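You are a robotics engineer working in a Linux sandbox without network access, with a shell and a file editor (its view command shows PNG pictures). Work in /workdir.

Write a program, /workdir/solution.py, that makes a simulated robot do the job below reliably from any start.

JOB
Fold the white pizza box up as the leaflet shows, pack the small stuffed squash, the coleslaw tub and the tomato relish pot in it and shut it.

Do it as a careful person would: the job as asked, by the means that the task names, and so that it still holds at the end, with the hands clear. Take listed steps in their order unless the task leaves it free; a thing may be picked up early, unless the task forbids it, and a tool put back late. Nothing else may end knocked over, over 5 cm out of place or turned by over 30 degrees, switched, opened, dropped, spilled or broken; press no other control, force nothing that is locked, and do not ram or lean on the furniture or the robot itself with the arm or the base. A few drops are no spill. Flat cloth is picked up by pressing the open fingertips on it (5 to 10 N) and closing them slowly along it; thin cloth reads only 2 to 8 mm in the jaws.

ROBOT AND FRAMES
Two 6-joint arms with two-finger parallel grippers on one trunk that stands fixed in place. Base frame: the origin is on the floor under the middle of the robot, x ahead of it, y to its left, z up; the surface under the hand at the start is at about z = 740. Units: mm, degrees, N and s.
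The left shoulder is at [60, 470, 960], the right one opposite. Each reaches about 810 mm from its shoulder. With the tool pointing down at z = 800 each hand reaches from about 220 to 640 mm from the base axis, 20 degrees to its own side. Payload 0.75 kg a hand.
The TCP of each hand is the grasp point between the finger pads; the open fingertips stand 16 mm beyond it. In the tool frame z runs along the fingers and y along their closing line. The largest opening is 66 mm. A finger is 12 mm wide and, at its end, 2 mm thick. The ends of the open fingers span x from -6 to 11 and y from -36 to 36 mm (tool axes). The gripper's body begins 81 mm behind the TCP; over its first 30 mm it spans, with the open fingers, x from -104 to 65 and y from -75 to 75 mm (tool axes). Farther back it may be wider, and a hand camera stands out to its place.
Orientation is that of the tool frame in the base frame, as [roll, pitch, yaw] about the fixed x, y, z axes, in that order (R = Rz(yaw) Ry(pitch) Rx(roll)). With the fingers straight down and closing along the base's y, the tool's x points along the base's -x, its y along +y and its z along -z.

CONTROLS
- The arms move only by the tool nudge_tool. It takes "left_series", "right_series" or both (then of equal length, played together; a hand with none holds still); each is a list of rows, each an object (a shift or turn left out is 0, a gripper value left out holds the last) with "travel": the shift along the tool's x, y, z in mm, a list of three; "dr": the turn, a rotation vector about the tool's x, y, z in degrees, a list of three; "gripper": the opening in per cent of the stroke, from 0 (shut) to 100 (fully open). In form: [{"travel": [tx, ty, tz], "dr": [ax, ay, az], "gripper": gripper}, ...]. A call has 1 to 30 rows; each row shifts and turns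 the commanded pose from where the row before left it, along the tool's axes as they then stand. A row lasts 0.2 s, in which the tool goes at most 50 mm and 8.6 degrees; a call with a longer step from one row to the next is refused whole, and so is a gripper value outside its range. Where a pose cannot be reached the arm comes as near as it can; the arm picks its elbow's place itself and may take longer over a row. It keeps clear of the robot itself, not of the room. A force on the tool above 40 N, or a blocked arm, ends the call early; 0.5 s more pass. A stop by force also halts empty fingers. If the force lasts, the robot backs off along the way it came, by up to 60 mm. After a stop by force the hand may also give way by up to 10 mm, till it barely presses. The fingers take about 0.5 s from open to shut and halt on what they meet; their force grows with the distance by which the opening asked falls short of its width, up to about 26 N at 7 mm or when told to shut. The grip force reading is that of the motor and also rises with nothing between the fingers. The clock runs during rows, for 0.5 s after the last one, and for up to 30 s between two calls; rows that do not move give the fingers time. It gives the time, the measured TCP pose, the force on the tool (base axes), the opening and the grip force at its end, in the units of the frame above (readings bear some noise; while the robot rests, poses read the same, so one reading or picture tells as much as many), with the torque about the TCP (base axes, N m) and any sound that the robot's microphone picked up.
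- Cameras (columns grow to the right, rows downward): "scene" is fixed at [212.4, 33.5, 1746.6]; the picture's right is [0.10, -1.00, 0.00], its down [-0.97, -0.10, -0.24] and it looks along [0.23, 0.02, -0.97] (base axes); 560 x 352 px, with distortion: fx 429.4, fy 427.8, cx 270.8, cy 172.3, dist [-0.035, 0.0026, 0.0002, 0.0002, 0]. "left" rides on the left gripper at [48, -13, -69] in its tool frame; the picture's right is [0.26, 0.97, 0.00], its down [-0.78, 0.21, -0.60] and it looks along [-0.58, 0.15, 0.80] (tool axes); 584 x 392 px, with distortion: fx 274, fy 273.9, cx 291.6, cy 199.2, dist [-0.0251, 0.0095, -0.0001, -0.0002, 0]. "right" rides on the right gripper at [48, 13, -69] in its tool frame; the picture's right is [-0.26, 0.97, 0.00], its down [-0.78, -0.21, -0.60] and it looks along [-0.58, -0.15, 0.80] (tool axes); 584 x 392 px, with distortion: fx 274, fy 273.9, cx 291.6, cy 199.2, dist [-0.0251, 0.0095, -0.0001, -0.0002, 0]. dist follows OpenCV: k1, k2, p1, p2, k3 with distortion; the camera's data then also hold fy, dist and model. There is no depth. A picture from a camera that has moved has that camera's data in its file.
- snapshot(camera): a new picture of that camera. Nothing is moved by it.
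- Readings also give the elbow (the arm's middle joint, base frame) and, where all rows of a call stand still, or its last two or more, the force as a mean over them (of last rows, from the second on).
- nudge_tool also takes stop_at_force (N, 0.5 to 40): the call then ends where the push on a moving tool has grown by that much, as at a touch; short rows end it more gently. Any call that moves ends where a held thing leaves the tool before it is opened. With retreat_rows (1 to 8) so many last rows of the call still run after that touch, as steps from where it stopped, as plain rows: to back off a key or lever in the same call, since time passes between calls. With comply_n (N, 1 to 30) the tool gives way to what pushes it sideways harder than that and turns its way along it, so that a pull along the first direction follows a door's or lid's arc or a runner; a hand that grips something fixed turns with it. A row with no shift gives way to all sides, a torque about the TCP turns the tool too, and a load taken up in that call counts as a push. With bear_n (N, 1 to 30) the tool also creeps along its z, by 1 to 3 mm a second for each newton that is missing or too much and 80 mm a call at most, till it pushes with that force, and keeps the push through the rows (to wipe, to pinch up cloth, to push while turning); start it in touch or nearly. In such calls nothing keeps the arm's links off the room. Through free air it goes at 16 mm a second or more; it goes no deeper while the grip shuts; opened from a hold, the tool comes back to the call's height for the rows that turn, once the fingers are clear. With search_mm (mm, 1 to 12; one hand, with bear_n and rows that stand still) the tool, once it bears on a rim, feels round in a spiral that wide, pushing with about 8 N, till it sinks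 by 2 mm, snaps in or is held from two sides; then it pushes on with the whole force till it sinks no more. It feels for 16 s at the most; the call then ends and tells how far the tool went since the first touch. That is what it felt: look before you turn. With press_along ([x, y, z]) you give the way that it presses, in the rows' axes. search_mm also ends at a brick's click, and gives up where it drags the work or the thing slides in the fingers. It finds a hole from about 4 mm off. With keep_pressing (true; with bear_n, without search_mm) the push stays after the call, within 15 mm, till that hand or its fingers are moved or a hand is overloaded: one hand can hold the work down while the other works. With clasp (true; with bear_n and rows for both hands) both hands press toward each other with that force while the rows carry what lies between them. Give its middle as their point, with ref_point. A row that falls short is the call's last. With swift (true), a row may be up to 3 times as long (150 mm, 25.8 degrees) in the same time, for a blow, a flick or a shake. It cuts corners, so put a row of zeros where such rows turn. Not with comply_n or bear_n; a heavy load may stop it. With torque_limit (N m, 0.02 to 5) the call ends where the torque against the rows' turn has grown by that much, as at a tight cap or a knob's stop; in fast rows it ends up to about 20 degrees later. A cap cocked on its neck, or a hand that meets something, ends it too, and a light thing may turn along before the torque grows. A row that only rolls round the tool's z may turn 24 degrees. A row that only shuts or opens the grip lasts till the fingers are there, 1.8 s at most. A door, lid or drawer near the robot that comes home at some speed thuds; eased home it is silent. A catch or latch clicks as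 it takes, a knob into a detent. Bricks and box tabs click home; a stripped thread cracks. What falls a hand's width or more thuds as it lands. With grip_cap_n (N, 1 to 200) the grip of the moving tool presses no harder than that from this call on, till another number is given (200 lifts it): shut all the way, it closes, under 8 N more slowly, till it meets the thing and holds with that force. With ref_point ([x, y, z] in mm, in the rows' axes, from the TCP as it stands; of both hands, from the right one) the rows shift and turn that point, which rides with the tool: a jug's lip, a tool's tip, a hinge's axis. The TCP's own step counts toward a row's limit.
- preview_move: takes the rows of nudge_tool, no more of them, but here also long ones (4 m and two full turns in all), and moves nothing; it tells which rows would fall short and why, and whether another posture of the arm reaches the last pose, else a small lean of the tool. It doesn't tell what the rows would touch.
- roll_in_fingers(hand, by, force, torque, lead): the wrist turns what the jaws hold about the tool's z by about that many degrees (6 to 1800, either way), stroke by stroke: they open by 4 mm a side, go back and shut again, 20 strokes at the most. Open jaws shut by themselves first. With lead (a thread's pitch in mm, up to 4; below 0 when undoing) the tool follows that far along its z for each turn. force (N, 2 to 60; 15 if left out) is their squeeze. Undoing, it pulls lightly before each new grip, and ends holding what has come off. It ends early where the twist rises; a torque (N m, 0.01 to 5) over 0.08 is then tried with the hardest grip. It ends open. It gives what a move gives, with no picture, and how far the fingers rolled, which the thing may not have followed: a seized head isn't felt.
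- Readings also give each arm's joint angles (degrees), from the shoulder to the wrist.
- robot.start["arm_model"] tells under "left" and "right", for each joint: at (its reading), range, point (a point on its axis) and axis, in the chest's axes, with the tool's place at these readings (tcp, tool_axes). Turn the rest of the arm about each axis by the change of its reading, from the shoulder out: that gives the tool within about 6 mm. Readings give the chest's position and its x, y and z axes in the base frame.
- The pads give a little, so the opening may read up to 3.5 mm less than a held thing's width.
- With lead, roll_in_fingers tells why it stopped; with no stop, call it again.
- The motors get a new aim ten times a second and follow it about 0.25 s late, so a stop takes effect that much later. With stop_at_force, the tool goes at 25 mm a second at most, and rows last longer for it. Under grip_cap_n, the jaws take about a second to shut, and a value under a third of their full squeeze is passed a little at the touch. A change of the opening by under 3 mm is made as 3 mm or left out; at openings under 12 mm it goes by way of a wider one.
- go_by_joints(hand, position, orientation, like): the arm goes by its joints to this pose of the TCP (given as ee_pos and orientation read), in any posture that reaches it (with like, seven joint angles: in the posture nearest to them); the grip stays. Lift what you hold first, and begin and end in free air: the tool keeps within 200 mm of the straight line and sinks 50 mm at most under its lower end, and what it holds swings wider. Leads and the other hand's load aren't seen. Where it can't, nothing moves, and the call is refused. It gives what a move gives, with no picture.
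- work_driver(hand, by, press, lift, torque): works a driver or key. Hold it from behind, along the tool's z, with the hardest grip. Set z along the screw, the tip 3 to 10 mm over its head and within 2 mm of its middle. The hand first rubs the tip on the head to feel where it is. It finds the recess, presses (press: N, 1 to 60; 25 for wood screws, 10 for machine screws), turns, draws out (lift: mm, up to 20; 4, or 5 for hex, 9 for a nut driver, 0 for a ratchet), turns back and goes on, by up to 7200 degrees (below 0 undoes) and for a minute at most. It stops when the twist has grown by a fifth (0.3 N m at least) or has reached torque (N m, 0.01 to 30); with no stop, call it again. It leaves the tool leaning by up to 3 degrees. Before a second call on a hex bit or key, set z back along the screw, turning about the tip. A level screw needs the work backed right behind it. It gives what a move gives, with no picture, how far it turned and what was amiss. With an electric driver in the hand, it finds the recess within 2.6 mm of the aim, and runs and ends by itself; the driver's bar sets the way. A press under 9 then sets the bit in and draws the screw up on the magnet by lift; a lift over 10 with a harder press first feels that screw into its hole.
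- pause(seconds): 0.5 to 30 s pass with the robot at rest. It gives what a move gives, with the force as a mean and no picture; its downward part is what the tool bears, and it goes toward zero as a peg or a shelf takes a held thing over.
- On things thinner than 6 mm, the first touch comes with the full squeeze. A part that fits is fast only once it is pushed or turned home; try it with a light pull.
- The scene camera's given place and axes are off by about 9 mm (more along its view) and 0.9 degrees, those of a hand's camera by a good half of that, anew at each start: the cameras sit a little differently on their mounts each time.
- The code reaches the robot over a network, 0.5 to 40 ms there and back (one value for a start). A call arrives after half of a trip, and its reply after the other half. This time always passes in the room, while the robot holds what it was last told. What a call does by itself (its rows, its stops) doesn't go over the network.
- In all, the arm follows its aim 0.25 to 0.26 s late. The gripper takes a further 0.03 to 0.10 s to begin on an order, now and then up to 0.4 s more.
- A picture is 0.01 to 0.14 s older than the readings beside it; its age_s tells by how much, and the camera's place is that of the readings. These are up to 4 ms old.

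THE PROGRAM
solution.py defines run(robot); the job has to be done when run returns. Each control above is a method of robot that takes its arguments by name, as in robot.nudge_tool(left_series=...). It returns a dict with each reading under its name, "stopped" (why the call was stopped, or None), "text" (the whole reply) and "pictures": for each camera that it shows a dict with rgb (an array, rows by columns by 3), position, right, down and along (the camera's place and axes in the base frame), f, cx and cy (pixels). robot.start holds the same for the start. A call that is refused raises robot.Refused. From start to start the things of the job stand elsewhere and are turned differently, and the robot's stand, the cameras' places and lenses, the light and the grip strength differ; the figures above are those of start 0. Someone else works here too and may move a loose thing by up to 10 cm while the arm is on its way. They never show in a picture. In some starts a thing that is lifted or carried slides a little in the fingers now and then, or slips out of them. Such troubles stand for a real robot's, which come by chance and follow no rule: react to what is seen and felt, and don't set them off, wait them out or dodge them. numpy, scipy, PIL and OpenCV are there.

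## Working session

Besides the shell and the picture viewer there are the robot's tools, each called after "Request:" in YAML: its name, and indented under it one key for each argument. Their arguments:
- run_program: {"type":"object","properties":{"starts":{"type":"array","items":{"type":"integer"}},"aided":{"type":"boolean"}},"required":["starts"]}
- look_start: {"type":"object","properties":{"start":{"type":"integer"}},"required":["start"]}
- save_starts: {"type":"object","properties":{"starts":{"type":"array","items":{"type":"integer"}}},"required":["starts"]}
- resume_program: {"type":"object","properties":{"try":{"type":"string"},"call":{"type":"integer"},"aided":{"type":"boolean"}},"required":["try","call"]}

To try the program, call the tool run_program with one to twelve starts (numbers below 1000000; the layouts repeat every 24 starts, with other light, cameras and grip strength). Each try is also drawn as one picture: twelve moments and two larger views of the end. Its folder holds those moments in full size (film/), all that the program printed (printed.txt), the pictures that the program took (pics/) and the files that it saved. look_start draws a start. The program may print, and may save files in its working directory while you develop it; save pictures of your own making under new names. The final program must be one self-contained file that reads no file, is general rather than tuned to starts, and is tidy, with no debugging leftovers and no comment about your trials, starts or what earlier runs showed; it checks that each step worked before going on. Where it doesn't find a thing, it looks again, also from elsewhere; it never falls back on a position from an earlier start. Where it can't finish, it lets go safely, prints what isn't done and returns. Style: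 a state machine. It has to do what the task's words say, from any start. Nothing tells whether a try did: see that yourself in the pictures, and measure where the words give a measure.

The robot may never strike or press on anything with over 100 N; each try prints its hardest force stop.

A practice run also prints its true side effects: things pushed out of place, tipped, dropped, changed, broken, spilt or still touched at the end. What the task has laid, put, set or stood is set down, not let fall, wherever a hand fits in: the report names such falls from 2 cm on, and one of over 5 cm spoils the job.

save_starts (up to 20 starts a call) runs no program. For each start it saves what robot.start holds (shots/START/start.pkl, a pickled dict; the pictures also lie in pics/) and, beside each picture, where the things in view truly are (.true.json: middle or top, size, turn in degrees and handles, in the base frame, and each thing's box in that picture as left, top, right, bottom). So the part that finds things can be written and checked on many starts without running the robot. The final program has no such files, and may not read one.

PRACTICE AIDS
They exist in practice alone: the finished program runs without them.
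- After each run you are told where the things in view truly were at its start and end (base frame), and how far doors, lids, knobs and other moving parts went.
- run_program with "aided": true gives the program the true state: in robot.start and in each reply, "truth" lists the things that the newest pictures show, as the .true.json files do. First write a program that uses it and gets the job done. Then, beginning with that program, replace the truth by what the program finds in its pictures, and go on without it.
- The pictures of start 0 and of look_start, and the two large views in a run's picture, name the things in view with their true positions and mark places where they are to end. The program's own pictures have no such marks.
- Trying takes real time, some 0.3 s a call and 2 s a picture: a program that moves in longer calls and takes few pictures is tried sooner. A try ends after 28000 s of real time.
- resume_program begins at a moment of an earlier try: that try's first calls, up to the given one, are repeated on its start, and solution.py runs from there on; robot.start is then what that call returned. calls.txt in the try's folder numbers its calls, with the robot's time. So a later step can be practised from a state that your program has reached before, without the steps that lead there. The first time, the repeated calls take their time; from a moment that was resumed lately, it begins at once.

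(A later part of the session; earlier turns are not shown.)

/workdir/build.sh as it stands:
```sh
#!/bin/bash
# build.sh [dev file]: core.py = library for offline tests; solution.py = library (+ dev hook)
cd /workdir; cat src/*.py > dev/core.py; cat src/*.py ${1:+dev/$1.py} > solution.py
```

```bash
cd /workdir; cat src/e_room.py src/f_work.py
```

```text
# ---------------------------------------------------------------- the room

PLATFORM_FRONT, PLATFORM_TOP = 172.0, 842.0
HULL = np.array([(x, y * s, z) for x, y, z in [(3, 36, 15), (0, 49, -30), (0, 58, -55), (0, 76, -81), (40, 53, -81),
                                                (57, 10, -81), (-40, 53, -81), (-104, 35, -105), (-104, 35, -160),
                                                (70, 50, -160)] for s in (-1, 1)], float)


def outline_of(box):
    """Points along the panels' edges, in the box's own frame."""
    origins, axes = box._replace(centre=NOWHERE, yaw=0).frames()
    panel = SHEET.panel[::9]
    return origins[panel] + np.einsum("nij,nj->ni", axes[panel], SHEET.points[::9])


def hull_of(way):
    """Points on the outside of a hand that stands at a waypoint."""
    narrowing = np.sign(HULL[:, 1]) * (HULL[:, 2] > -60) * (OPEN - way.width) / 2
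    return way.tcp() + (HULL - np.outer(narrowing, Y)) @ way.axes.T


class Places(NamedTuple):
    """Many places for the box at once."""
    centres: np.ndarray
    yaws: np.ndarray

    @classmethod
    def of(cls, *boxes):
        return cls(np.array([box.centre for box in boxes]), vec(*(box.yaw for box in boxes)))

    @classmethod
    def grid(cls, yaws):
        x, y, yaw = np.array(list(itertools.product(range(300, 561, 12), range(-450, 51, 20), yaws))).T
        return cls(np.column_stack([x, y, np.full(len(x), TABLE)]), yaw)

    def some(self, which):
        return Places(self.centres[which], self.yaws[which])

    def at(self, points):
        return self.centres[:, None] + np.asarray(points, float) @ about(2, -self.yaws)


class Room:
    """A map of the table top: its near edge, the tall leaflet, and all else that is not bare."""

    CELL = 4
    CORNER = vec(0, -1100)
    SHAPE = 260, 460

    def __init__(self, box, views):
        cells = self.CORNER + self.CELL * np.moveaxis(np.indices(self.SHAPE), 0, -1)
        cells = np.dstack([cells, np.full(self.SHAPE, TABLE)])
        bare, white, card = np.zeros((3, *self.SHAPE), "u1")
        for panel in PANELS:
            corners = np.array([box.at(*corner, 0)[:2] for corner in panel.outline])
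            cv2.fillConvexPoly(card, np.int32((corners - self.CORNER) / self.CELL + .5)[:, ::-1], 1)
        for view in views:
            pixels, steep = view.pixels(cells), unit(view.eye - cells)[..., 2] > .35
            green = cv2.erode((view.green > .55).astype("f4") * (1 - view.hidden), np.ones((3, 3), "u1"))
            bright = (view.channels[0] < -np.log(110) / .3) * (1 - view.hidden)
            bare |= steep & (view.sample(green, pixels) > .5)
            white |= steep & (view.sample(bright, pixels) > .5)
        self.edge = self.CORNER[0] + self.CELL * np.argmax(bare.sum(1) > 25)
        clear = bare | self._morph(card, cv2.MORPH_DILATE, 20) | (cells[..., 0] < self.edge + 8)
        things = self._morph(1 - self._morph(clear, cv2.MORPH_CLOSE, 28), cv2.MORPH_CLOSE, 20)
        white = self._morph(self._morph(white & things, cv2.MORPH_CLOSE, 12), cv2.MORPH_OPEN, 76)
        count, labels = cv2.connectedComponents(white)
        tall = np.zeros(self.SHAPE, "u1")
        if count > 1:
            sheet = cv2.findNonZero((labels == 1 + np.bincount(labels.ravel())[1:].argmax()).astype("u1"))
            tall = things & self._morph(cv2.fillConvexPoly(tall, cv2.convexHull(sheet), 1), cv2.MORPH_DILATE, 76)
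        self.tall, self.low = self._distance(tall), self._distance(things & (1 - tall))

    def _morph(self, mask, operation, size):
        return cv2.morphologyEx(mask, operation, cv2.getStructuringElement(cv2.MORPH_ELLIPSE, (size // self.CELL,) * 2))

    def _distance(self, mask):
        """Distance from the marked cells, below zero among them."""
        outside, inside = (np.minimum(cv2.distanceTransform(m, cv2.DIST_L2, 5), 200) for m in (1 - mask, mask))
        return self.CELL * (outside - inside)

    def clearance(self, points, low=True):
        """How far points are from the robot's platform, from the leaflet, which leans back, and from low things."""
        row, column = (np.clip(((points[..., k] - self.CORNER[k]) / self.CELL + .5).astype("i4"), 0, self.SHAPE[k] - 1)
                       for k in (0, 1))
        height = points[..., 2] - TABLE
        room = np.minimum(np.maximum(points[..., 0] - PLATFORM_FRONT, 3 * (points[..., 2] - PLATFORM_TOP)),
                          self.tall[row, column] + .3 * height)
        return np.minimum(room, np.maximum(self.low[row, column], 2 * (height - 50)) + 10) if low else room

    def leeway(self, hand, ways, places, low=True):
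        """For each place of the box, the mm that a hand has to spare along these waypoints of the box's frame."""
        spare = hand.spare(places.at([way.tcp() for way in ways]),
                           about(2, places.yaws)[:, None] @ np.array([way.axes for way in ways]))
        for way in ways:
            spare = np.minimum(spare, self.clearance(places.at(hull_of(way)), low).min(1) + 8)
        return spare

    def footing(self, points, places):
        """For each place of the box, how far from the table's near edge these points of its frame lie."""
        return places.at(points)[..., 0].min(1) - self.edge

    def berth(self, box, places):
        """For each place, the mm that the box has to spare; its flaps may overhang the table's near edge."""
        floor = [(x * SIDE_X, y * WALL_Y, 0) for x in (-1, 1) for y in (-1, 1)]
        return np.minimum(self.clearance(places.at(outline_of(box))).min(1) + 5, self.footing(floor, places) + 40)


# ---------------------------------------------------------------- the workplace

# Doubts for a look: of the box's place and yaw, and of the camera's height and tilt.
HELD, NUDGED, LOST = (6, 2, .5, .5), (14, 4, 2, .5), (50, 14, 2, .5)
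ENOUGH, AMPLE = 25, 50


class Step:
    """Something to do to the box. For planning it names its hands' key waypoints, by side, in the box's frame."""
    keys = {}
    spots = ()  # where fingertips bear, which has to be on the table

    def margin(self, work, places):
        margins = [work.room.leeway(work.hands[side], ways, places) for side, ways in self.keys.items()]
        if self.spots:
            margins.append(work.room.footing(self.spots, places) + 12)
        return np.min(margins, 0)


class Drag(Step):
    """Press on the middle of the flat blank and draw it over the table."""
    PRESS = 14

    def __init__(self, heading):
        self.way = Way(vec(0, -72, CARD), lean(heading, 0))
        self.keys, self.spots = {1: [self.way]}, [self.way.point]

    def carry(self, work, path):
        hand = work.right
        work.approach(hand, self.way.shifted(Z * 80))
        work.glide(hand, work.placed([self.way.shifted(Z * 8)]))
        work.touch(hand, self.way._replace(push=-Z * self.PRESS))
        push = self.PRESS * (.45 * unit(path[-1].centre - work.box.centre) - Z)
        work.move(hand, [self.way.placed(box)._replace(push=push) for box in (work.box, path[-1])], step=15)
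        work.box = path[-1]
        work.withdraw(hand, [self.way, self.way.shifted(Z * 80)])


class Slide(Step):
    """Pinch a wall that stands and steer the box by it."""

    def __init__(self, point, across):
        self.way = Way(point, frame(-Z, across), 24)
        self.keys = {1: [self.way]}

    def carry(self, work, path):
        hand, above = work.right, self.way.shifted(Z * (work.ceiling() - self.way.point[2]))._replace(width=OPEN)
        pinched = self.way._replace(width=4, grip=0)
        work.approach(hand, above)
        work.home_in(hand, work.placed([self.way.shifted(Z * 34)]), within=2.5)
        work.glide(hand, work.placed([self.way]))
        work.move(hand, work.placed([pinched] * 3), grip_cap_n=200)
        if 1 < hand.opening < 12:
            work.move(hand, [pinched.shifted(Z).placed(box) for box in path], step=25)
            work.box = path[-1]
        work.withdraw(hand, [self.way.shifted(Z)] * 2 + [self.way.shifted(Z * 34), above])


class Workplace(Body):
    """The robot together with what it knows of the box and the room."""

    def __init__(self, robot):
        super().__init__(robot)
        self.box = Box(vec(420, -150, TABLE), 0)
        self.room = self.scene_camera = None

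    # -- seeing

    def scene_view(self, picture):
        given = vec(*picture["position"]), squared_up(np.array([picture[k] for k in ("right", "down", "along")]).T)
        return View(picture, *(self.scene_camera or given), self.box.centre)

    @staticmethod
    def hand_view(hand, picture, joints=None):
        (tcp, axes), (eye, lens) = hand.pose(joints), hand.camera
        return View(picture, tcp + axes @ eye, axes @ lens, tcp)

    def fit(self, view, doubts):
        """The best fit to a view, searched for ever more widely until one is convincing; None without a good one."""
        expected, fits = self.box._replace(doubts=np.maximum(self.box.doubts, np.where(self.box.angles > 5, 2, .7))), []
        for doubt in doubts:
            fits.append(locate(view, expected, doubt))
            if fits[-1].good() and fits[-1].share > .75:
                break
        return max((fit for fit in fits if fit.good()), key=lambda fit: fit.score, default=None)

    def see(self, hand, doubts=(NUDGED, LOST)):
        """Bring the box, and the hand's height and tilt, up to date from its camera; tells whether that worked."""
        view = self.hand_view(hand, self.picture(hand.name))
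        fit = self.fit(view, doubts)
        if fit:
            self.box = fit.box
            hand.rise += fit.view.pivot[2] - view.pivot[2]
            hand.twist = fit.view.axes @ view.axes.T @ hand.twist
        return fit

    def see_from_above(self):
        """Look for the box with the fixed camera, with both hands out of the way."""
        self.park(self.hands.values(), self.ceiling())
        picture = self.picture("scene")
        return self.fit(self.scene_view(picture), [(14, 4, 10, 1), (110, 24, 10, 1)]), picture

    def viewpoints(self, hand):
        """Waypoints from which a hand sees the box from different sides, with its wrist in different postures."""
        target = self.box.at(0, -30, 0)
        bearing, top = atand(*(target - SHOULDER[hand.side])[1::-1]), self.ceiling()
        for swing, back, height, tilt, roll in ((30, 130, 170, -10, 0), (-30, 100, 170, -10, 0), (90, 100, 150, 0, 0),
                                                (40, 0, 95, 0, -35), (-50, 0, 95, 0, 35), (-90, 60, 150, 0, 0),
                                                (0, 160, 130, 15, 0), (30, 170, 140, 20, -20), (-30, 170, 140, 20, 20)):
            heading = bearing + swing * hand.side
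            ahead = vec(cosd(heading), sind(heading), 0)
            way = Way(target - back * ahead + Z * max(height, top + 10), turn(ahead * roll * hand.side) @ lean(heading, tilt))
            clear = self.room is None or self.room.clearance(hull_of(way)).min() > 15
            if clear and hand.spare(way.tcp()[None], way.axes[None]) > 8 and way.point[0] > PLATFORM_FRONT + 50:
                yield way

    def find(self, hand, unsure=()):
        """Look for the box from other viewpoints, then from above, until it is found and these creases are known."""
        for way in itertools.islice(self.viewpoints(hand), 3):
            self.travel(hand, way, self.ceiling())
            if self.see(hand) and all(self.box.doubts[panel] < 4 for panel in unsure):
                return
        fit = self.see_from_above()[0]
        if not fit:
            self.box = self.box._replace(doubts=np.where(self.box.angles > 5, np.maximum(self.box.doubts, 8), 2))
            raise Setback("the box is not to be seen")
        self.box = fit.box

    # -- calibration

    def survey(self):
        """Find the blank, calibrate the right arm and the fixed camera on it, and map the table."""
        self.scene_camera = None
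        before = self.see_from_above()[0]
        if not before:
            self.box = self.box.moved(self.box.axes @ vec(0, 40, 0))
            self.find(self.right)
            raise Setback("the box is not to be seen from above")
        self.box = before.box
        views = self.calibrate(self.right)
        known, self.box = self.box, before.box
        after, picture = self.see_from_above()
        if not after or norm(after.box.centre - before.box.centre) > 6:
            raise Setback("the box was moved")
        view, self.box = after.view.carried(after.box, known), known
        self.scene_camera = view.eye, view.axes
        self.room = Room(known, views + [view, self.scene_view(self.robot.start["pictures"]["scene"])])

    def calibrate(self, hand):
        """Find a camera's mount and its arm's joint offsets from pictures of the box. Returns their views."""
        shots = []
        for way in itertools.islice(self.viewpoints(hand), 6):
            self.travel(hand, way, max(self.ceiling(), 95))
            shots.append((hand.joints, self.picture(hand.name)))
        agreed, camera = max((camera_mount(hand.side, picture) for _, picture in shots),
                             key=lambda result: result[0], default=(0, None))
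        if agreed < .7:
            raise Setback(f"the {hand.name} fingers are not to be made out")
        hand.camera, sightings = camera, []
        for joints, picture in shots:
            view = self.hand_view(hand, picture, joints)
            expected = self.box._replace(doubts=np.minimum(self.box.doubts, 1.5))
            fit = max((locate(view.nudged(0, tilt), expected, (16, 3, 6, 3))
                       for tilt in itertools.product((-4, 0, 4), repeat=2)), key=lambda fit: fit.score)
            fit = refine(fit.view, fit.box._replace(angles=expected.angles, doubts=expected.doubts / 2), fit.box,
                         (30, 10, 30, 10), (4, 3, 2))
            if fit.good():
                sightings.append((joints, fit))
        if len(sightings) < 3:
            raise Setback(f"the {hand.name} camera does not show the box well enough")
        self.box = hand.calibrate(sightings, self.box, known=self.room is not None)
        return [fit.view.carried(fit.box, self.box) for _, fit in sightings]

    # -- working at the box

    def placed(self, ways):
        return [way.placed(self.box) for way in ways]

    def ceiling(self):
        """A height at which the fingertips pass over the box and the food."""
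        return max(75, outline_of(self.box)[:, 2].max() + 22)

    def approach(self, hand, way):
        """Take a hand to a waypoint over the box and look there."""
        aimed = way.placed(self.box)
        self.travel(hand, aimed, self.ceiling())
        if not self.see(hand):
            self.find(hand)
        if norm(way.placed(self.box).point - hand.tip(way.finger)) > 22:
            raise Setback("the box was not where it had been")

    def withdraw(self, hand, ways, bent=()):
        """Leave the box along the waypoints and look at what has become of it, and of these creases."""
        ways = self.placed(ways)
        if not self.move(hand, ways + ways[-1:], free=True):
            self.glide(hand, ways[-1:] * 2)
        if not self.see(hand) or any(self.box.doubts[panel] > 4 for panel in bent):
            self.find(hand, bent)

    def expect(self, panel, angle, beside=()):
        """Allow for a crease having been bent to rest at about this angle, or less, and for its neighbours yielding."""
        before = self.box.angles[panel]
        self.box = self.box.bent(panel, (before + 3 * angle) / 4, 4 + .4 * abs(angle - before))
        for other in beside:
            self.box = self.box.bent(other, self.box.angles[other], 5)

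    def touch(self, hand, way):
        """Press a fingertip on the card at a waypoint, which tells the hand's true height."""
        way = way.placed(self.box)
        self.move(hand, [way._replace(push=NOWHERE), way])
        hand.rise += way.point[2] - hand.tip(way.finger)[2]

    # -- planning

    def margins(self, options, places):
        return np.array([step.margin(self, places) for step in options])

    def choose(self, tasks, later=()):
        """A step that has room for one of the tasks, each a list of options. The box is moved if there is none."""
        for _ in range(4):
            margins = [self.margins(options, Places.of(self.box))[:, 0] for options in tasks]
            best = max(margin.max() for margin in margins)
            if best >= ENOUGH or not self.make_room(tasks, later, best):
                break
        if best < 0:
            raise Setback("there is no room to work at the box")
        options, margin = next(pair for pair in zip(tasks, margins) if pair[1].max() >= min(best, ENOUGH))
        return options[np.argmax(np.minimum(margin, AMPLE))]

    def carriers(self):
        """The ways in which the box can be moved in its present shape."""
        angles = self.box.angles
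        walls = [(vec(sx * (SIDE_X + 27 * cosd(angles[side])), y, 28), X) for sx, side in SIDES.items()
                 if angles[side] > 65 for y in ((40,) if angles[BACK] > 15 else (0, -40, 40))]
        if angles[[FRONT, TOP, INNER]].sum() > 255:
            walls += [(vec(x, WALL_Y - 3, 28), Y) for x in (-10, -55)]
        return ([Slide(point, across * way_round) for point, across in walls for way_round in (1, -1)]
                or [Drag(heading) for heading in (90, 0, -90)])

    def make_room(self, tasks, later, margin):
        """Move the box to where the tasks have more room than this margin; tells whether there is such a place."""
        carriers = self.carriers()
        places = Places.grid([self.box.yaw] if isinstance(carriers[0], Drag) else range(-100, 41, 10))
        berth = self.room.berth(self.box, places)
        places, berth = places.some(berth > 0), berth[berth > 0]
        now, afterwards = ([np.clip(self.margins(options, places).max(0), -20, AMPLE) for options in group]
                           for group in (tasks, later))
        best = np.max(now, 0)
        worth = (2 * best + .3 * sum(now) + .25 * sum(afterwards) + .5 * np.minimum(berth, 30)
                 - .03 * norm(places.centres - self.box.centre) - .12 * np.abs(places.yaws - self.box.yaw))
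        for index in [index for index in np.argsort(-worth) if best[index] > margin + 6][:400:4]:
            shift, spin = places.centres[index] - self.box.centre, places.yaws[index] - self.box.yaw
            path = [self.box.moved(u * shift, u * spin) for u in np.linspace(0, 1, 9)]
            berth, leeway = self.room.berth(self.box, Places.of(*path)), self.margins(carriers, Places.of(*path)).min(1)
            if berth.min() > min(0, berth[0] - 3) and leeway.max() > 10:
                carriers[np.argmax(np.minimum(leeway, AMPLE))].carry(self, path[1:])
                return True
        return False
```

```bash
cd /workdir; cat src/g_fold.py src/j_main.py; cat dev/hook.py; cat res.py; tail -5 solution.py
```

```text
# ---------------------------------------------------------------- folding

class Crease(NamedTuple):
    """How a panel is bent up. Card springs back by about half, so it is bent well past where it is to rest."""
    panel: int
    length: float
    places: tuple  # along the crease
    rest: float  # the least angle at which it has to stay
    goal: float  # of a stroke
    hold: float = 0
    sweep: tuple = ()  # goal, radius and hold of the stroke that folds a panel over once it stands
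    beside: tuple = ()


FRONT_EARS = (NEAR_FRONT_EAR, FAR_FRONT_EAR)
SIDE_CREASES = [Crease(side, 48.6, (0, -45, 45), 79, 132, 0, (165, 30, 8)) for side in SIDES.values()]
ROLL_CREASE = Crease(TOP, 53, (-10, 15), 75, 135, 2, (150, 28, 3), (INNER, *FRONT_EARS))
WALL_CREASE = Crease(FRONT, 51, (-10, 15), 36, 86, 0, (), (TOP, INNER, NEAR_SIDE, FAR_SIDE, *FRONT_EARS))
LID_CREASES = [*(Crease(wing, 40.2, (0, -25, 25), 41, 88, 5) for wing in WINGS.values()),
               Crease(FLAP, 40.5, (0, -45, 45), 97, 125, 0, (178, 27, 10))]


class Stroke(Step):
    """The open fingers straddle a crease: the inner one holds the card down, the outer one takes the panel's edge up."""
    PRESS, STEEPEST, DEEPEST = 25, 47, 46
    ASIDE = 6

    def __init__(self, crease, along, finger):
        panel = PANELS[crease.panel]
        self.crease, self.finger = crease, finger
        self.out, self.axis = panel.out, np.cross(panel.out, Z)
        self.middle = panel.crease + along * self.axis + Z * CARD / 2
        self.inset = 14  # of the inner fingertip, from the crease
        self.keys, self.spots = {1: [self.way(-7, OPEN)]}, [self.middle + self.out * (crease.length + 5)]
        self.inset = 40
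        self.keys[1] += [self.way(0, OPEN, up=75), self.way(24, 50), self.way(self.STEEPEST, 40)]

    @classmethod
    def options(cls, crease):
        return [cls(crease, along, finger) for along in crease.places for finger in (1, -1)]

    def way(self, tilt, width, press=0, up=0, aside=0, grip=None):
        return Way(self.middle + self.out * (aside - self.inset) + Z * up, turn(self.axis * tilt) @ frame(-Z, self.out * self.finger),
                   width, -self.finger, -Z * press - self.out * 2 * (press > 20), grip)

    def widest(self, rest):
        """The inset at which the outer finger just clears the edge of a panel at this angle."""
        return OPEN - self.crease.length * (cosd(rest) - .1 * sind(rest))

    def span(self, angle, tilt):
        """The opening with the panel at this angle and its edge on the outer finger, which tapers."""
        length, inset = self.crease.length, self.inset
        height = length * sind(angle - tilt) - inset * sind(tilt)
        return inset * cosd(tilt) + length * cosd(angle - tilt) - .1 * height + CARD / 2 * abs(sind(angle - tilt))

    def carried(self, rest, tilt):
        """The panel's angle if its edge stays where it first met the outer finger."""
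        return tilt + np.degrees(np.arcsin(np.minimum(1, self.inset * sind(tilt) / self.crease.length + sind(rest))))

    def carry_out(self, work):
        hand, crease = work.right, self.crease
        self.inset = min(self.widest(work.box.angles[crease.panel]) - 4, self.DEEPEST)
        work.approach(hand, self.way(0, OPEN, up=work.ceiling(), aside=self.ASIDE))
        level = self.land(work)
        rest = work.box.angles[crease.panel]
        if crease.sweep and rest > 52:
            reached = self.sweep(work, *crease.sweep)
        else:
            reached = self.bend(work, rest, level)
        self.straighten(work, rest)
        work.expect(crease.panel, max(rest, .58 * (reached - 8)), crease.beside)
        work.withdraw(hand, [self.way(3, OPEN), self.way(3, OPEN, up=5, aside=-4),
                             self.way(0, OPEN, up=work.ceiling() + 10, aside=-4)], [crease.panel])

    def land(self, work):
        """Set the inner fingertip down and check where; returns the tilt at which the stroke begins."""
        hand, aside = work.right, self.ASIDE
        for _ in range(3):
            rest = work.box.angles[self.crease.panel]
            self.inset = min(self.widest(rest) - 4, self.DEEPEST)
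            if rest < 7:
                work.home_in(hand, work.placed([self.way(-7, OPEN, up=16, aside=aside), self.way(-7, OPEN, up=11)]))
                level = self.rock(work)
            else:
                work.home_in(hand, work.placed([self.way(0, OPEN, up=10, aside=aside), self.way(0, OPEN, up=6)]))
                work.touch(hand, self.way(0, OPEN, 16))
                level = 0
            work.see(hand, [HELD])
            self.inset = (self.middle - work.box.local(hand.tip(-self.finger))) @ self.out
            if 4 < self.inset < self.widest(work.box.angles[self.crease.panel]) + 1 and (rest >= 7 or level < -.6):
                work.bear(hand, work.placed([self.way(level, OPEN, self.PRESS)]))
                return level
            work.move(hand, work.placed([self.way(0, OPEN), self.way(0, OPEN, up=10)]))
            aside = 0
        raise Setback("the fingers do not come down across the crease")

    def rock(self, work):
        """Touch the table with the outer fingertip and the card with the inner; returns the tilt at which both touch."""
        hand = work.right
        work.bear(hand, work.placed([self.way(-7, OPEN, up=5), self.way(-7, OPEN, 20, up=5)]))
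        outer = hand.tip(self.finger)[2]
        work.bear(hand, work.placed([self.way(1, OPEN, 20)]))
        inner = hand.tip(-self.finger)[2]
        hand.rise += TABLE + CARD - inner
        return np.degrees((outer - inner) / OPEN)

    def bend(self, work, rest, level):
        """Pinch the edge and lean inward about the inner fingertip; returns about how far the panel got."""
        hand, goal = work.right, self.crease.goal
        tilts = np.arange(10, 31 if rest < 7 else self.STEEPEST + 1)
        top = tilts[min(np.searchsorted(self.carried(rest, tilts), goal), len(tilts) - 1)]
        ways = []
        for tilt in np.linspace(level, top, 10):
            angle = min(goal, self.carried(rest, tilt), tilt + max(45, rest + (goal - top - rest) * tilt / top))
            width = self.span(angle, tilt)
            ways.append(self.way(tilt, width - 2 * bool(ways), self.PRESS, grip=max(width - 11, self.span(goal, tilt) - 3)))
        work.bear(hand, work.placed(ways[:1] * 3), grip_cap_n=12 if rest < 7 else 11)
        if not work.bear(hand, work.placed(ways[1:])):
            return (rest + angle) / 2
        if goal > 100 and angle > top + 42:
            widths = np.linspace(hand.opening, self.span(goal, top), 5)[[1, 2, 3, 4, 4]]
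            work.move(hand, work.placed([self.way(top, width, self.PRESS) for width in widths]), swing=6, grip_cap_n=14)
            angle = goal
        if self.crease.hold and angle > goal - 10:
            work.wait(self.crease.hold)
        return angle

    def sweep(self, work, goal, radius, hold):
        """Fold a standing panel over with the outer fingertip on its face."""
        poses = [(15, 62), (28, 54)]
        for angle in np.linspace(110, goal, 6):
            out, up = self.inset + radius * cosd(angle) + 2.4 * sind(angle), radius * sind(angle) - 2.4 * cosd(angle) - 1.4
            poses.append((min(self.STEEPEST, atand(up, out)), np.hypot(out, up)))
        if work.bear(work.right, work.placed([self.way(*pose, self.PRESS - 2) for pose in poses]), grip_cap_n=200):
            work.wait(hold)
            work.move(work.right, work.placed([self.way(tilt, width + 3, 18) for tilt, width in poses[-2:0:-1]]))
        return goal

    def straighten(self, work, rest):
        """Let the panel spring back and stand the hand upright again, still holding the card down."""
        hand = work.right
        along = hand.pose()[1][:, 2] @ work.box.axes
        top, width = max(atand(along @ self.out, -along[2]), 1), hand.opening
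        ways = [self.way(top, width, 20, grip=width + 4)]
        for share in np.linspace(1, 0, int(top / 8) + 2)[1:]:
            ways.append(self.way(top * share, OPEN - max(0, 62 - width) * share ** (4 if rest < 7 else 1.4), 18))
        work.move(hand, work.placed(ways))


class WallStroke(Stroke):
    """The front wall is raised by its top corner. The inner finger then eases the rolled part back open a little."""
    STEEPEST, ASIDE = 45, 12

    def bend(self, work, rest, level):
        reached, hand = super().bend(work, rest, level), work.right
        if reached > self.crease.goal - 10:
            ways = [self.way(tilt, self.span(reached + 2 * (tilt < 20), tilt), self.PRESS) for tilt in (40, 33, 26, 19, 12, 6, 3)]
            if work.bear(hand, work.placed(ways), each=2, grip_cap_n=14):
                work.wait(8)
            work.box = work.box.bent(TOP, 64, 5)
        return reached


class Orbit(Step):
    """One fingertip holds the floor down near a corner while the other goes round it and pushes the ear in, low down.

    Places are given from the corner: along the flat ear, inward, and with a lean that keeps the finger off the ear's top.
    """
    ANCHOR, PRESS, HOLD, REST = (-30, 25), 26, 3, 66
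    PATH = [(12, -26, 14), (29, -4, 14), (30, 4, 14), (29, 12, 14), (25.5, 20, 12), (20, 26.5, 9), (12.5, 32, 6),
            (4, 35, 3), (-5.5, 36, 0), (-16, 33.5, 0)]
    BACK = [(-5.5, 36, 0), (4, 36, 0), (22, 25, 0)]

    def __init__(self, corner, finger):
        self.corner, self.finger = corner, finger
        self.keys = {1: [self.way(self.PATH[0], up=75)] + [self.way(place) for place in self.PATH[::3]]}
        self.spots = [self.keys[1][1].point]

    @classmethod
    def options(cls, corner):
        return [cls(corner, finger) for finger in (1, -1)]

    def way(self, place, press=0, up=0):
        (sx, sy), (along, inward, leaning) = self.corner, place
        anchor = vec(sx * (SIDE_X - self.ANCHOR[1]), sy * (EAR_Y + self.ANCHOR[0]), CARD)
        span = vec(-sx * (inward - self.ANCHOR[1]), sy * (along - self.ANCHOR[0]), 0)
        closing, onward = unit(span), sx * sy * np.cross(Z, unit(span))
        if np.cross(self.finger * closing, -Z) @ onward < 0:
            leaning *= 1.6
        axes = turn(np.cross(closing, Z) * 4.5) @ frame(onward * sind(leaning) - Z * cosd(leaning), self.finger * closing)
        return Way(anchor + Z * (up + 5 * sind(leaning)), axes, min(OPEN, norm(span)), -self.finger, -Z * press)

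    def carry_out(self, work):
        hand, ear, first, last = work.right, EARS[self.corner], self.PATH[0], self.BACK[-1]
        work.approach(hand, self.way(first, up=work.ceiling()))
        work.home_in(hand, work.placed([self.way(first, up=8)]))
        work.touch(hand, self.way(first, 16))
        if work.move(hand, work.placed([self.way(place, self.PRESS) for place in self.PATH]), grip_cap_n=200):
            work.wait(self.HOLD)
        work.move(hand, work.placed([self.way(place, self.PRESS - 4) for place in self.BACK]))
        work.expect(ear, self.REST, [SIDES[self.corner[0]]])
        above = self.way(last, up=work.ceiling())
        work.withdraw(hand, [self.way(last), above, above._replace(width=OPEN)], [ear])


class SecondOrbit(Orbit):
    """A back ear is folded almost onto its side, so that it stays square and the back wall can rise behind it."""
    ANCHOR, PRESS, HOLD, REST = (-22, 63), 20, 5, 99
    PATH = [(37, 32, 0), (24, 33, 0), (10, 35, 0), (-5, 35, 0), (-18, 32, 0), (-28, 27, 0), (-32, 24, 0)]
    BACK = [(-28, 27, 0), (-18, 32, 0), (-5, 35, 0), (10, 35, 0), (22, 33, 0)]


class Lock(Step):
    """Push the front wall upright, roll its inner wall over the ears and squeeze the tabs into their slots."""

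    def __init__(self, x, finger):
        self.x, self.finger = x, finger
        self.keys = {1: [self.way(125, 110, -20, OPEN), self.way(30, 50, -20, OPEN), self.way(10, 45, 18, 50),
                         self.way(25, 10, 12, 30)]}

    @classmethod
    def options(cls):
        return [cls(-10, 1), cls(10, -1)]

    def way(self, y, z, tilt, width, press=0, pull=0, outer=False, grip=None):
        """A waypoint of the inner fingertip, or of the outer one."""
        return Way(vec(self.x, y, z), about(0, tilt) @ frame(-Z, Y * self.finger), width,
                   self.finger if outer else -self.finger, -Z * press - Y * pull, grip)

    def go(self, work, *ways, **options):
        return work.move(work.right, work.placed(ways), step=6, swing=6, **options)

    def where(self, work, outer=False):
        return work.box.local(work.right.tip(self.finger if outer else -self.finger))[1:]

    def carry_out(self, work):
        hand = work.right
        work.approach(hand, self.way(*self.first_touch(work.box) + (22, 35), -20, OPEN))
        self.push_up(work)
        self.free_ears(work)
        self.roll_over(work)
        seated = self.seat(work)
        y, z = self.where(work, outer=True)
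        shift = y - WALL_Y - 2
        self.go(work, *[self.way(y + 4, z, 3, 30 if seated else OPEN, outer=True)] * 3)
        work.box = work.box.moved(work.box.axes @ Y * shift)
        if seated:
            for panel, angle in ((FRONT, 89.5), (TOP, 82.5), (INNER, 96.5), *((p, 89) for p in (*SIDES.values(), *FRONT_EARS))):
                work.box = work.box.bent(panel, angle, 1.5)
        else:
            for panel, angle, doubt in ((FRONT, 62, 12), (TOP, 72, 8), (INNER, 30, 14), *((p, 80, 6) for p in FRONT_EARS)):
                work.box = work.box.bent(panel, angle, doubt)
        rising = self.way(WALL_Y + 6, 110, 0, 30 if seated else OPEN, outer=True)
        work.withdraw(hand, [rising, rising._replace(width=OPEN)], [FRONT])

    @staticmethod
    def first_touch(box):
        wall, inner = box.angles[FRONT], box.angles[[FRONT, TOP, INNER]].sum()
        return vec(WALL_Y + WALL * cosd(wall) + 46 * cosd(inner) + 2.4 * sind(inner),
                   CARD / 2 + WALL * sind(wall) + 46 * sind(inner) - 2.4 * cosd(inner))

    def push_up(self, work):
        """The inner fingertip pushes the inner wall inward, which raises the front wall, until it rests on the ears."""
        y, z = self.first_touch(work.box)
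        work.home_in(work.right, work.placed([self.way(y + 12, z + 2, -20, OPEN)]))
        self.go(work, self.way(y, z, -20, OPEN), self.way(85, 76, -20, OPEN, 1, 1), self.way(60, 68, -20, OPEN, 2, 1),
                grip_cap_n=200)
        self.go(work, self.way(40, 58, -15, OPEN, 4, 2), self.way(36, 52, -12, OPEN, 14, 3))

    def free_ears(self, work):
        """The outer fingertip feels for the wall's top and holds it, while the inner one lets the ears spring back."""
        hand = work.right
        y, z = self.where(work)
        hand.settle(-Z * 14)
        self.go(work, *(self.way(y, z, -12, width, 14, 2) for width in (60, 54, 48, 44, 40, 40, 40, 40)), grip_cap_n=4)
        wide, narrow = hand.opening + 4, hand.opening - 7
        self.go(work, *(self.way(y, z, tilt, width, 14, 2) for tilt, width in ((-12, wide), (7, wide), (7, narrow), (7, narrow))),
                self.way(y, z, 0, narrow, 16, 2), grip_cap_n=200)
        y, z = self.where(work, outer=True)
        self.go(work, self.way(y, z, -3, narrow, 24, 6, True), self.way(y - 3, z, -12, narrow, 24, 9, True))
        self.go(work, *[self.way(y - 7, z, -16, narrow - 4, 24, 9, True)] * 2)
        self.go(work, self.way(y - 7, z, 0, narrow - 4, 22, 7, True), self.way(y - 7, z, 8, narrow - 4, 18, 5, True))

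    def roll_over(self, work):
        """The outer finger steps off the top to hang outside, and the inner one takes the inner wall down to it."""
        hand = work.right
        (y, z), width = self.where(work), hand.opening
        hand.settle(-Z * 14)
        self.go(work, self.way(y, z - 2, 18, width, 13, 2), *[self.way(y, z - 2, 18, width + 16, 13, 2)] * 2,
                self.way(y, z - 4, 0, width + 12, 13, 2))
        (y, z), radius = self.where(work), width - 2
        hinge = y + np.sqrt(max(1, radius ** 2 - (WALL + CARD - z) ** 2))
        for angle, tilt, press, slack in ((210, 0, 13, 2), (220, 1, 13, 1), (230, 2, 12, 0), (240, 2, 11, -1),
                                          (250, 3, 9, -2), (260, 4, 7, -2)):
            inward, down = -radius * cosd(angle) - 1.4 * sind(angle), -radius * sind(angle) + 1.4 * cosd(angle)
            self.go(work, self.way(hinge - inward, WALL + CARD / 2 - down, tilt, 8.2 + inward + slack, press))

    def seat(self, work):
        """The tabs jam on the floor short of their slots; rocking the squeezed wall walks them on. Tells if they are in."""
        hand = work.right
        y = self.where(work, outer=True)[0]
        for tilts in ((5, 5, 5, 5), *[(13, 13, -5, -5, 5)] * 5):
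            self.go(work, *(self.way(y, 20, tilt, 12, outer=True, grip=0) for tilt in tilts))
            if hand.opening < 11.5:
                break
        self.go(work, *[self.way(y, 13, 3, 12, outer=True, grip=0)] * 2)
        return hand.opening < 11.5


# ---------------------------------------------------------------- the job

class Job:
    """The state machine. A state looks at what is left to do, does one piece of it and names the state that follows."""

    PATIENCE = 18

    def __init__(self, robot):
        self.work = Workplace(robot)

    def run(self, state="survey"):
        visits = collections.Counter()
        while state != "done":
            visits[state] += 1
            if visits[state] > self.PATIENCE:
                print(f"Not done: the job got no further than '{state.replace('_', ' ')}'.")
                break
            try:
                state = getattr(self, state)()
            except (Setback, self.work.robot.Refused) as trouble:
                print(f"{state.replace('_', ' ')}: {trouble}")
                visits[state] += 1
                self.work.let_go()

    def step(self, tasks, later=()):
        """Carry out a step for one of the tasks; tells whether there was any."""
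        if tasks:
            self.work.choose(tasks, later).carry_out(self.work)
        return bool(tasks)

    def strokes(self, creases, kind=Stroke):
        """Tasks for the creases that do not stand yet, the most advanced first."""
        angles = self.work.box.angles
        return [kind.options(crease) for crease in sorted(creases, key=lambda crease: -angles[crease.panel])
                if angles[crease.panel] + angles[INNER] * (crease.panel == TOP) < crease.rest]

    def orbits(self, kind, corners):
        return [kind.options(corner) for corner in corners if self.work.box.angles[EARS[corner]] < kind.REST - 12]

    def survey(self):
        self.work.survey()
        return "raise_sides"

    def raise_sides(self):
        return "raise_sides" if self.step(self.strokes(SIDE_CREASES), self.orbits(Orbit, EARS)) else "turn_ears"

    def turn_ears(self):
        return "turn_ears" if self.step(self.orbits(Orbit, EARS), [Lock.options()]) else "crease_roll"

    def crease_roll(self):
        return "crease_roll" if self.step(self.strokes([ROLL_CREASE]), [Lock.options()]) else "raise_front"

    def raise_front(self):
        return "raise_front" if self.step(self.strokes([WALL_CREASE], WallStroke), [Lock.options()]) else "lock_front"

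    def lock_front(self):
        if self.work.box.angles[[FRONT, TOP, INNER]].sum() > 255:
            return "square_ears"
        self.step([Lock.options()])
        return "lock_front"

    def square_ears(self):
        tasks = self.orbits(SecondOrbit, [(-1, -1), (1, -1)])
        return "square_ears" if self.step(tasks, self.strokes(LID_CREASES)) else "bend_flaps"

    def bend_flaps(self):
        return "bend_flaps" if self.step(self.strokes(LID_CREASES)) else "done"


def run(robot):
    Job(robot).run()


# ---- dev hook
import pickle, sys, time, zlib, traceback
np.set_printoptions(precision=1,suppress=True,linewidth=250,formatter={'float':lambda v:'%.1f'%v})
_N={'right side':1,'left side':2,'right front ear':3,'left front ear':4,'right back ear':5,'left back ear':6,'front wall':7,'wall top':8,'inner wall':9,'back wall':10,'lid':11,'right lid wing':12,'left lid wing':13,'lid flap':14}
_S='B ns fs nfe ffe nbe fbe fw wt iw bw l nw fwg fl'.split()
class D: calls=0; truth=None; ang=np.zeros(15); shown=np.zeros(15); t=0; box=None; tilt=0; pics=0; z=0; things={}; states=[]; shots=[]; work=None; stop=None
def log(*a):
    with open('out.txt','a') as f: f.write(' '.join(str(x) for x in a)+'\n')
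_print=print
def print(*a): log('PRINT',*a)
def _truth(r):
    for t in r.get('truth') or []:
        n=t['name']
        if n=='white pizza box': D.box=Box(vec(*t['centre'][:2],740),wrap(t['yaw']-180)); D.tilt=t['tilt']; D.z=t['centre'][2]
        elif n[16:] in _N and n.startswith('white'): D.ang[_N[n[16:]]]=t['now']
        elif 'centre' in t: D.things[n]=t
def _tr():
    o=[]
    for i in range(15):
        if abs(D.ang[i]-D.shown[i])>=1.5: o.append('%s=%.0f'%(_S[i],D.ang[i])); D.shown[i]=D.ang[i]
    if D.box is not None: o.append('box %.0f,%.0f %.0f'%(*D.box.centre[:2],D.box.yaw)+(' z%.0f t%.0f'%(D.z,D.tilt) if D.tilt or D.z>742 else ''))
    return ' '.join(o)
def _who():
    f=sys._getframe(2); o=[]
    while f and len(o)<2:
        if f.f_code.co_name not in('go','move','bear','glide','_go','<genexpr>','<listcomp>','_see'): o.append('%s:%d'%(f.f_code.co_name,f.f_lineno) if not o else f.f_code.co_name)
        f=f.f_back
    return '<'.join(o)
_take0=Body._take
def _take(s,r):
    D.calls+=1; D.t=r['time_s']; _take0(s,r); _truth(r); D.last=r
    if r['stopped']: log('  STOP',r['stopped'][:110])
    for l in r['text'].splitlines():
        if l.startswith('heard') or 'out of reach' in l: log('  ',l[:160])
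Body._take=_take
_go0=Body.go
def _go(s,paths,*a,**k):
    ok=_go0(s,paths,*a,**k); o=[]
    for h,w in paths.items():
        b=s.box; tb=D.box or b
        o+=[h.name[0],'e',(h.pose()[0]-h.pose(h.aim.joints)[0])@b.axes,'tip',tb.local(h.tip(w[-1].finger)),'F',h.force@b.axes,'op %.1f/%.0f'%(h.opening,D.last[h.name+'_gripper_force'])]
    log('   %d %s'%(D.calls,_who()),*o,_tr()); return ok
Body.go=_go
def _picture(s,c):
    r=s.robot.snapshot(camera=c); D.calls+=1; D.pics+=1; _truth(r); D.pic=r['pictures'][c]; D.cam=c; return D.pic
Body.picture=_picture
_fit0=Workplace.fit
def _fit(s,view,doubts):
    t0=time.process_time(); f=_fit0(s,view,doubts)
    D.shots.append(dict(n=D.pics,call=D.calls,cam=D.cam,lens={k:v for k,v in D.pic.items() if k!='rgb'},eye=view.eye,axes=view.axes,pivot=view.pivot,box=tuple(s.box),doubts=doubts,truth=D.box and tuple(D.box._replace(angles=D.ang.copy())))); pickle.dump(D.shots,open('shots.pkl','wb'))
    if not f: log('  LOOK %d %s FAILED'%(D.pics,D.cam),_tr()); return f
    b=f.box; o=[]
    for i in range(1,15):
        if s.box.doubts[i]>3 or abs(b.angles[i]-D.ang[i])>4: o.append('%s %.0f(%.0f)~%.1f'%(_S[i],b.angles[i],D.ang[i],b.doubts[i]))
    log('  LOOK %d %s %.0f %.2f blur %.1f'%(D.pics,D.cam,f.score,f.share,f.blur),'moved',s.box.local(b.centre)[:2],'%.1f'%(b.yaw-s.box.yaw),*(['err',D.box.local(b.centre)[:2],'%.1f'%(b.yaw-D.box.yaw)] if D.box else []),'rise %.1f'%(f.view.pivot-view.pivot)[2],rotvec(f.view.axes@view.axes.T)[:2],*o,'%.1fs'%(time.process_time()-t0))
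    return f
Workplace.fit=_fit
_cal0=Hand.calibrate
def _cal(s,si,box,known):
    log('  CAL',s.name,[('%.0f %.2f %.1f'%(f.score,f.share,f.blur)) for _,f in si],s.camera[0]); b=_cal0(s,si,box,known)
    log('  offsets',s.offsets,s.shift,'res',[np.round(b.at(*f.box.local(f.view.pivot))-s.pose(j)[0],1).tolist() for j,f in si],'err',D.box and D.box.local(b.centre),D.box and b.yaw-D.box.yaw); return b
Hand.calibrate=_cal
_choose0=Workplace.choose
def _choose(s,tasks,later=()):
    t0=time.process_time(); st=_choose0(s,tasks,later)
    log(' STEP',type(st).__name__,{k:(_S[v.panel] if k=='crease' else v) for k,v in vars(st).items() if k in('crease','finger','corner','middle','x','food')},'margin %.0f'%st.margin(s,Places.of(s.box))[0],'at',s.box.centre[:2],'%.0f'%s.box.yaw,'cpu %.1f'%(time.process_time()-t0)); return st
Workplace.choose=_choose
for _c in (Drag,Slide):
    def _wrap(f):
        def g(s,work,path): log(' CARRY',type(s).__name__,s.way.point,work.box.centre[:2],'%.0f'%work.box.yaw,'->',path[-1].centre[:2],'%.0f'%path[-1].yaw); return f(s,work,path)
        return g
    _c.carry=_wrap(_c.carry)
def _state(name,f):
    def g(s):
        log('== %s call %d t %.0f cpu %.0f'%(name,D.calls,D.t,time.process_time()),'angles',' '.join('%s=%.0f'%(_S[i],a) for i,a in enumerate(s.work.box.angles) if a>3))
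        w=s.work; r,room=w.robot,w.room; w.robot=w.room=None
        if room is not None and not getattr(D,'room',0): D.room=1; pickle.dump(vars(room),open('room.pkl','wb'))
        D.states.append((D.calls,name,_plain(s),D.ang.copy())); w.robot,w.room=r,room; pickle.dump(D.states,open('states.pkl','wb'))
        if name==D.stop: return 'done'
        return f(s)
    return g
def _plain(o):
    if isinstance(o,(Job,Workplace,Hand)): return ('obj',type(o).__name__,{k:_plain(v) for k,v in vars(o).items() if k!='hands'})
    if isinstance(o,tuple) and hasattr(o,'_fields'): return ('nt',type(o).__name__,[_plain(v) for v in o])
    if isinstance(o,dict): return {k:_plain(v) for k,v in o.items()}
    return copy.deepcopy(o)
def _unplain(o):
    if isinstance(o,tuple) and len(o)==3 and isinstance(o[0],str):
        c=globals()[o[1]]
        if o[0]=='nt': return c(*map(_unplain,o[2]))
        x=c.__new__(c); vars(x).update({k:_unplain(v) for k,v in o[2].items()}); return x
    if isinstance(o,dict): return {k:_unplain(v) for k,v in o.items()}
    return o
for _n,_f in list(vars(Job).items()):
    if callable(_f) and _f.__code__.co_argcount==1 and not _n.startswith('_') and _n not in ('locked',): setattr(Job,_n,_state(_n,_f))
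RESUME=None
def run(robot):
    _truth(robot.start)
    try:
        if RESUME:
            import base64
            (D.calls,name,st,D.ang),room=pickle.loads(zlib.decompress(base64.b64decode(RESUME))); old=_unplain(st); job=Job(robot); w=old.work
            w.robot=robot; w.hands={-1:w.left,1:w.right}; w.room=Room.__new__(Room); vars(w.room).update(room)
            for k,v in vars(job.work).items(): vars(w).setdefault(k,v)
            vars(job).update(vars(old)); job.run(name)
        else: Job(robot).run()
    except Exception: log(traceback.format_exc())
    log('END call %d t %.0f cpu %.0f'%(D.calls,D.t,time.process_time()),' '.join('%s=%.0f'%(_S[i],a) for i,a in enumerate(D.ang) if a>3))
# res.py RUN_DIR CALL [stop_state]: solution.py that resumes the state saved at that call
import sys,pickle,zlib,base64,subprocess,glob
d=glob.glob('runs/%s*'%sys.argv[1])[0]; S=[s for s in pickle.load(open(d+'/states.pkl','rb')) if s[0]==int(sys.argv[2])]
subprocess.run(['./build.sh','hook'])
open('solution.py','a').write('RESUME=%r\n'%base64.b64encode(zlib.compress(pickle.dumps((S[-1],pickle.load(open(d+'/room.pkl','rb'))))))+('D.stop=%r\n'%sys.argv[3] if len(sys.argv)>3 else '')); print(d,S[-1][:2])
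            vars(job).update(vars(old)); job.run(name)
        else: Job(robot).run()
    except Exception: log(traceback.format_exc())
    log('END call %d t %.0f cpu %.0f'%(D.calls,D.t,time.process_time()),' '.join('%s=%.0f'%(_S[i],a) for i,a in enumerate(D.ang) if a>3))
D.stop='turn_ears'
```

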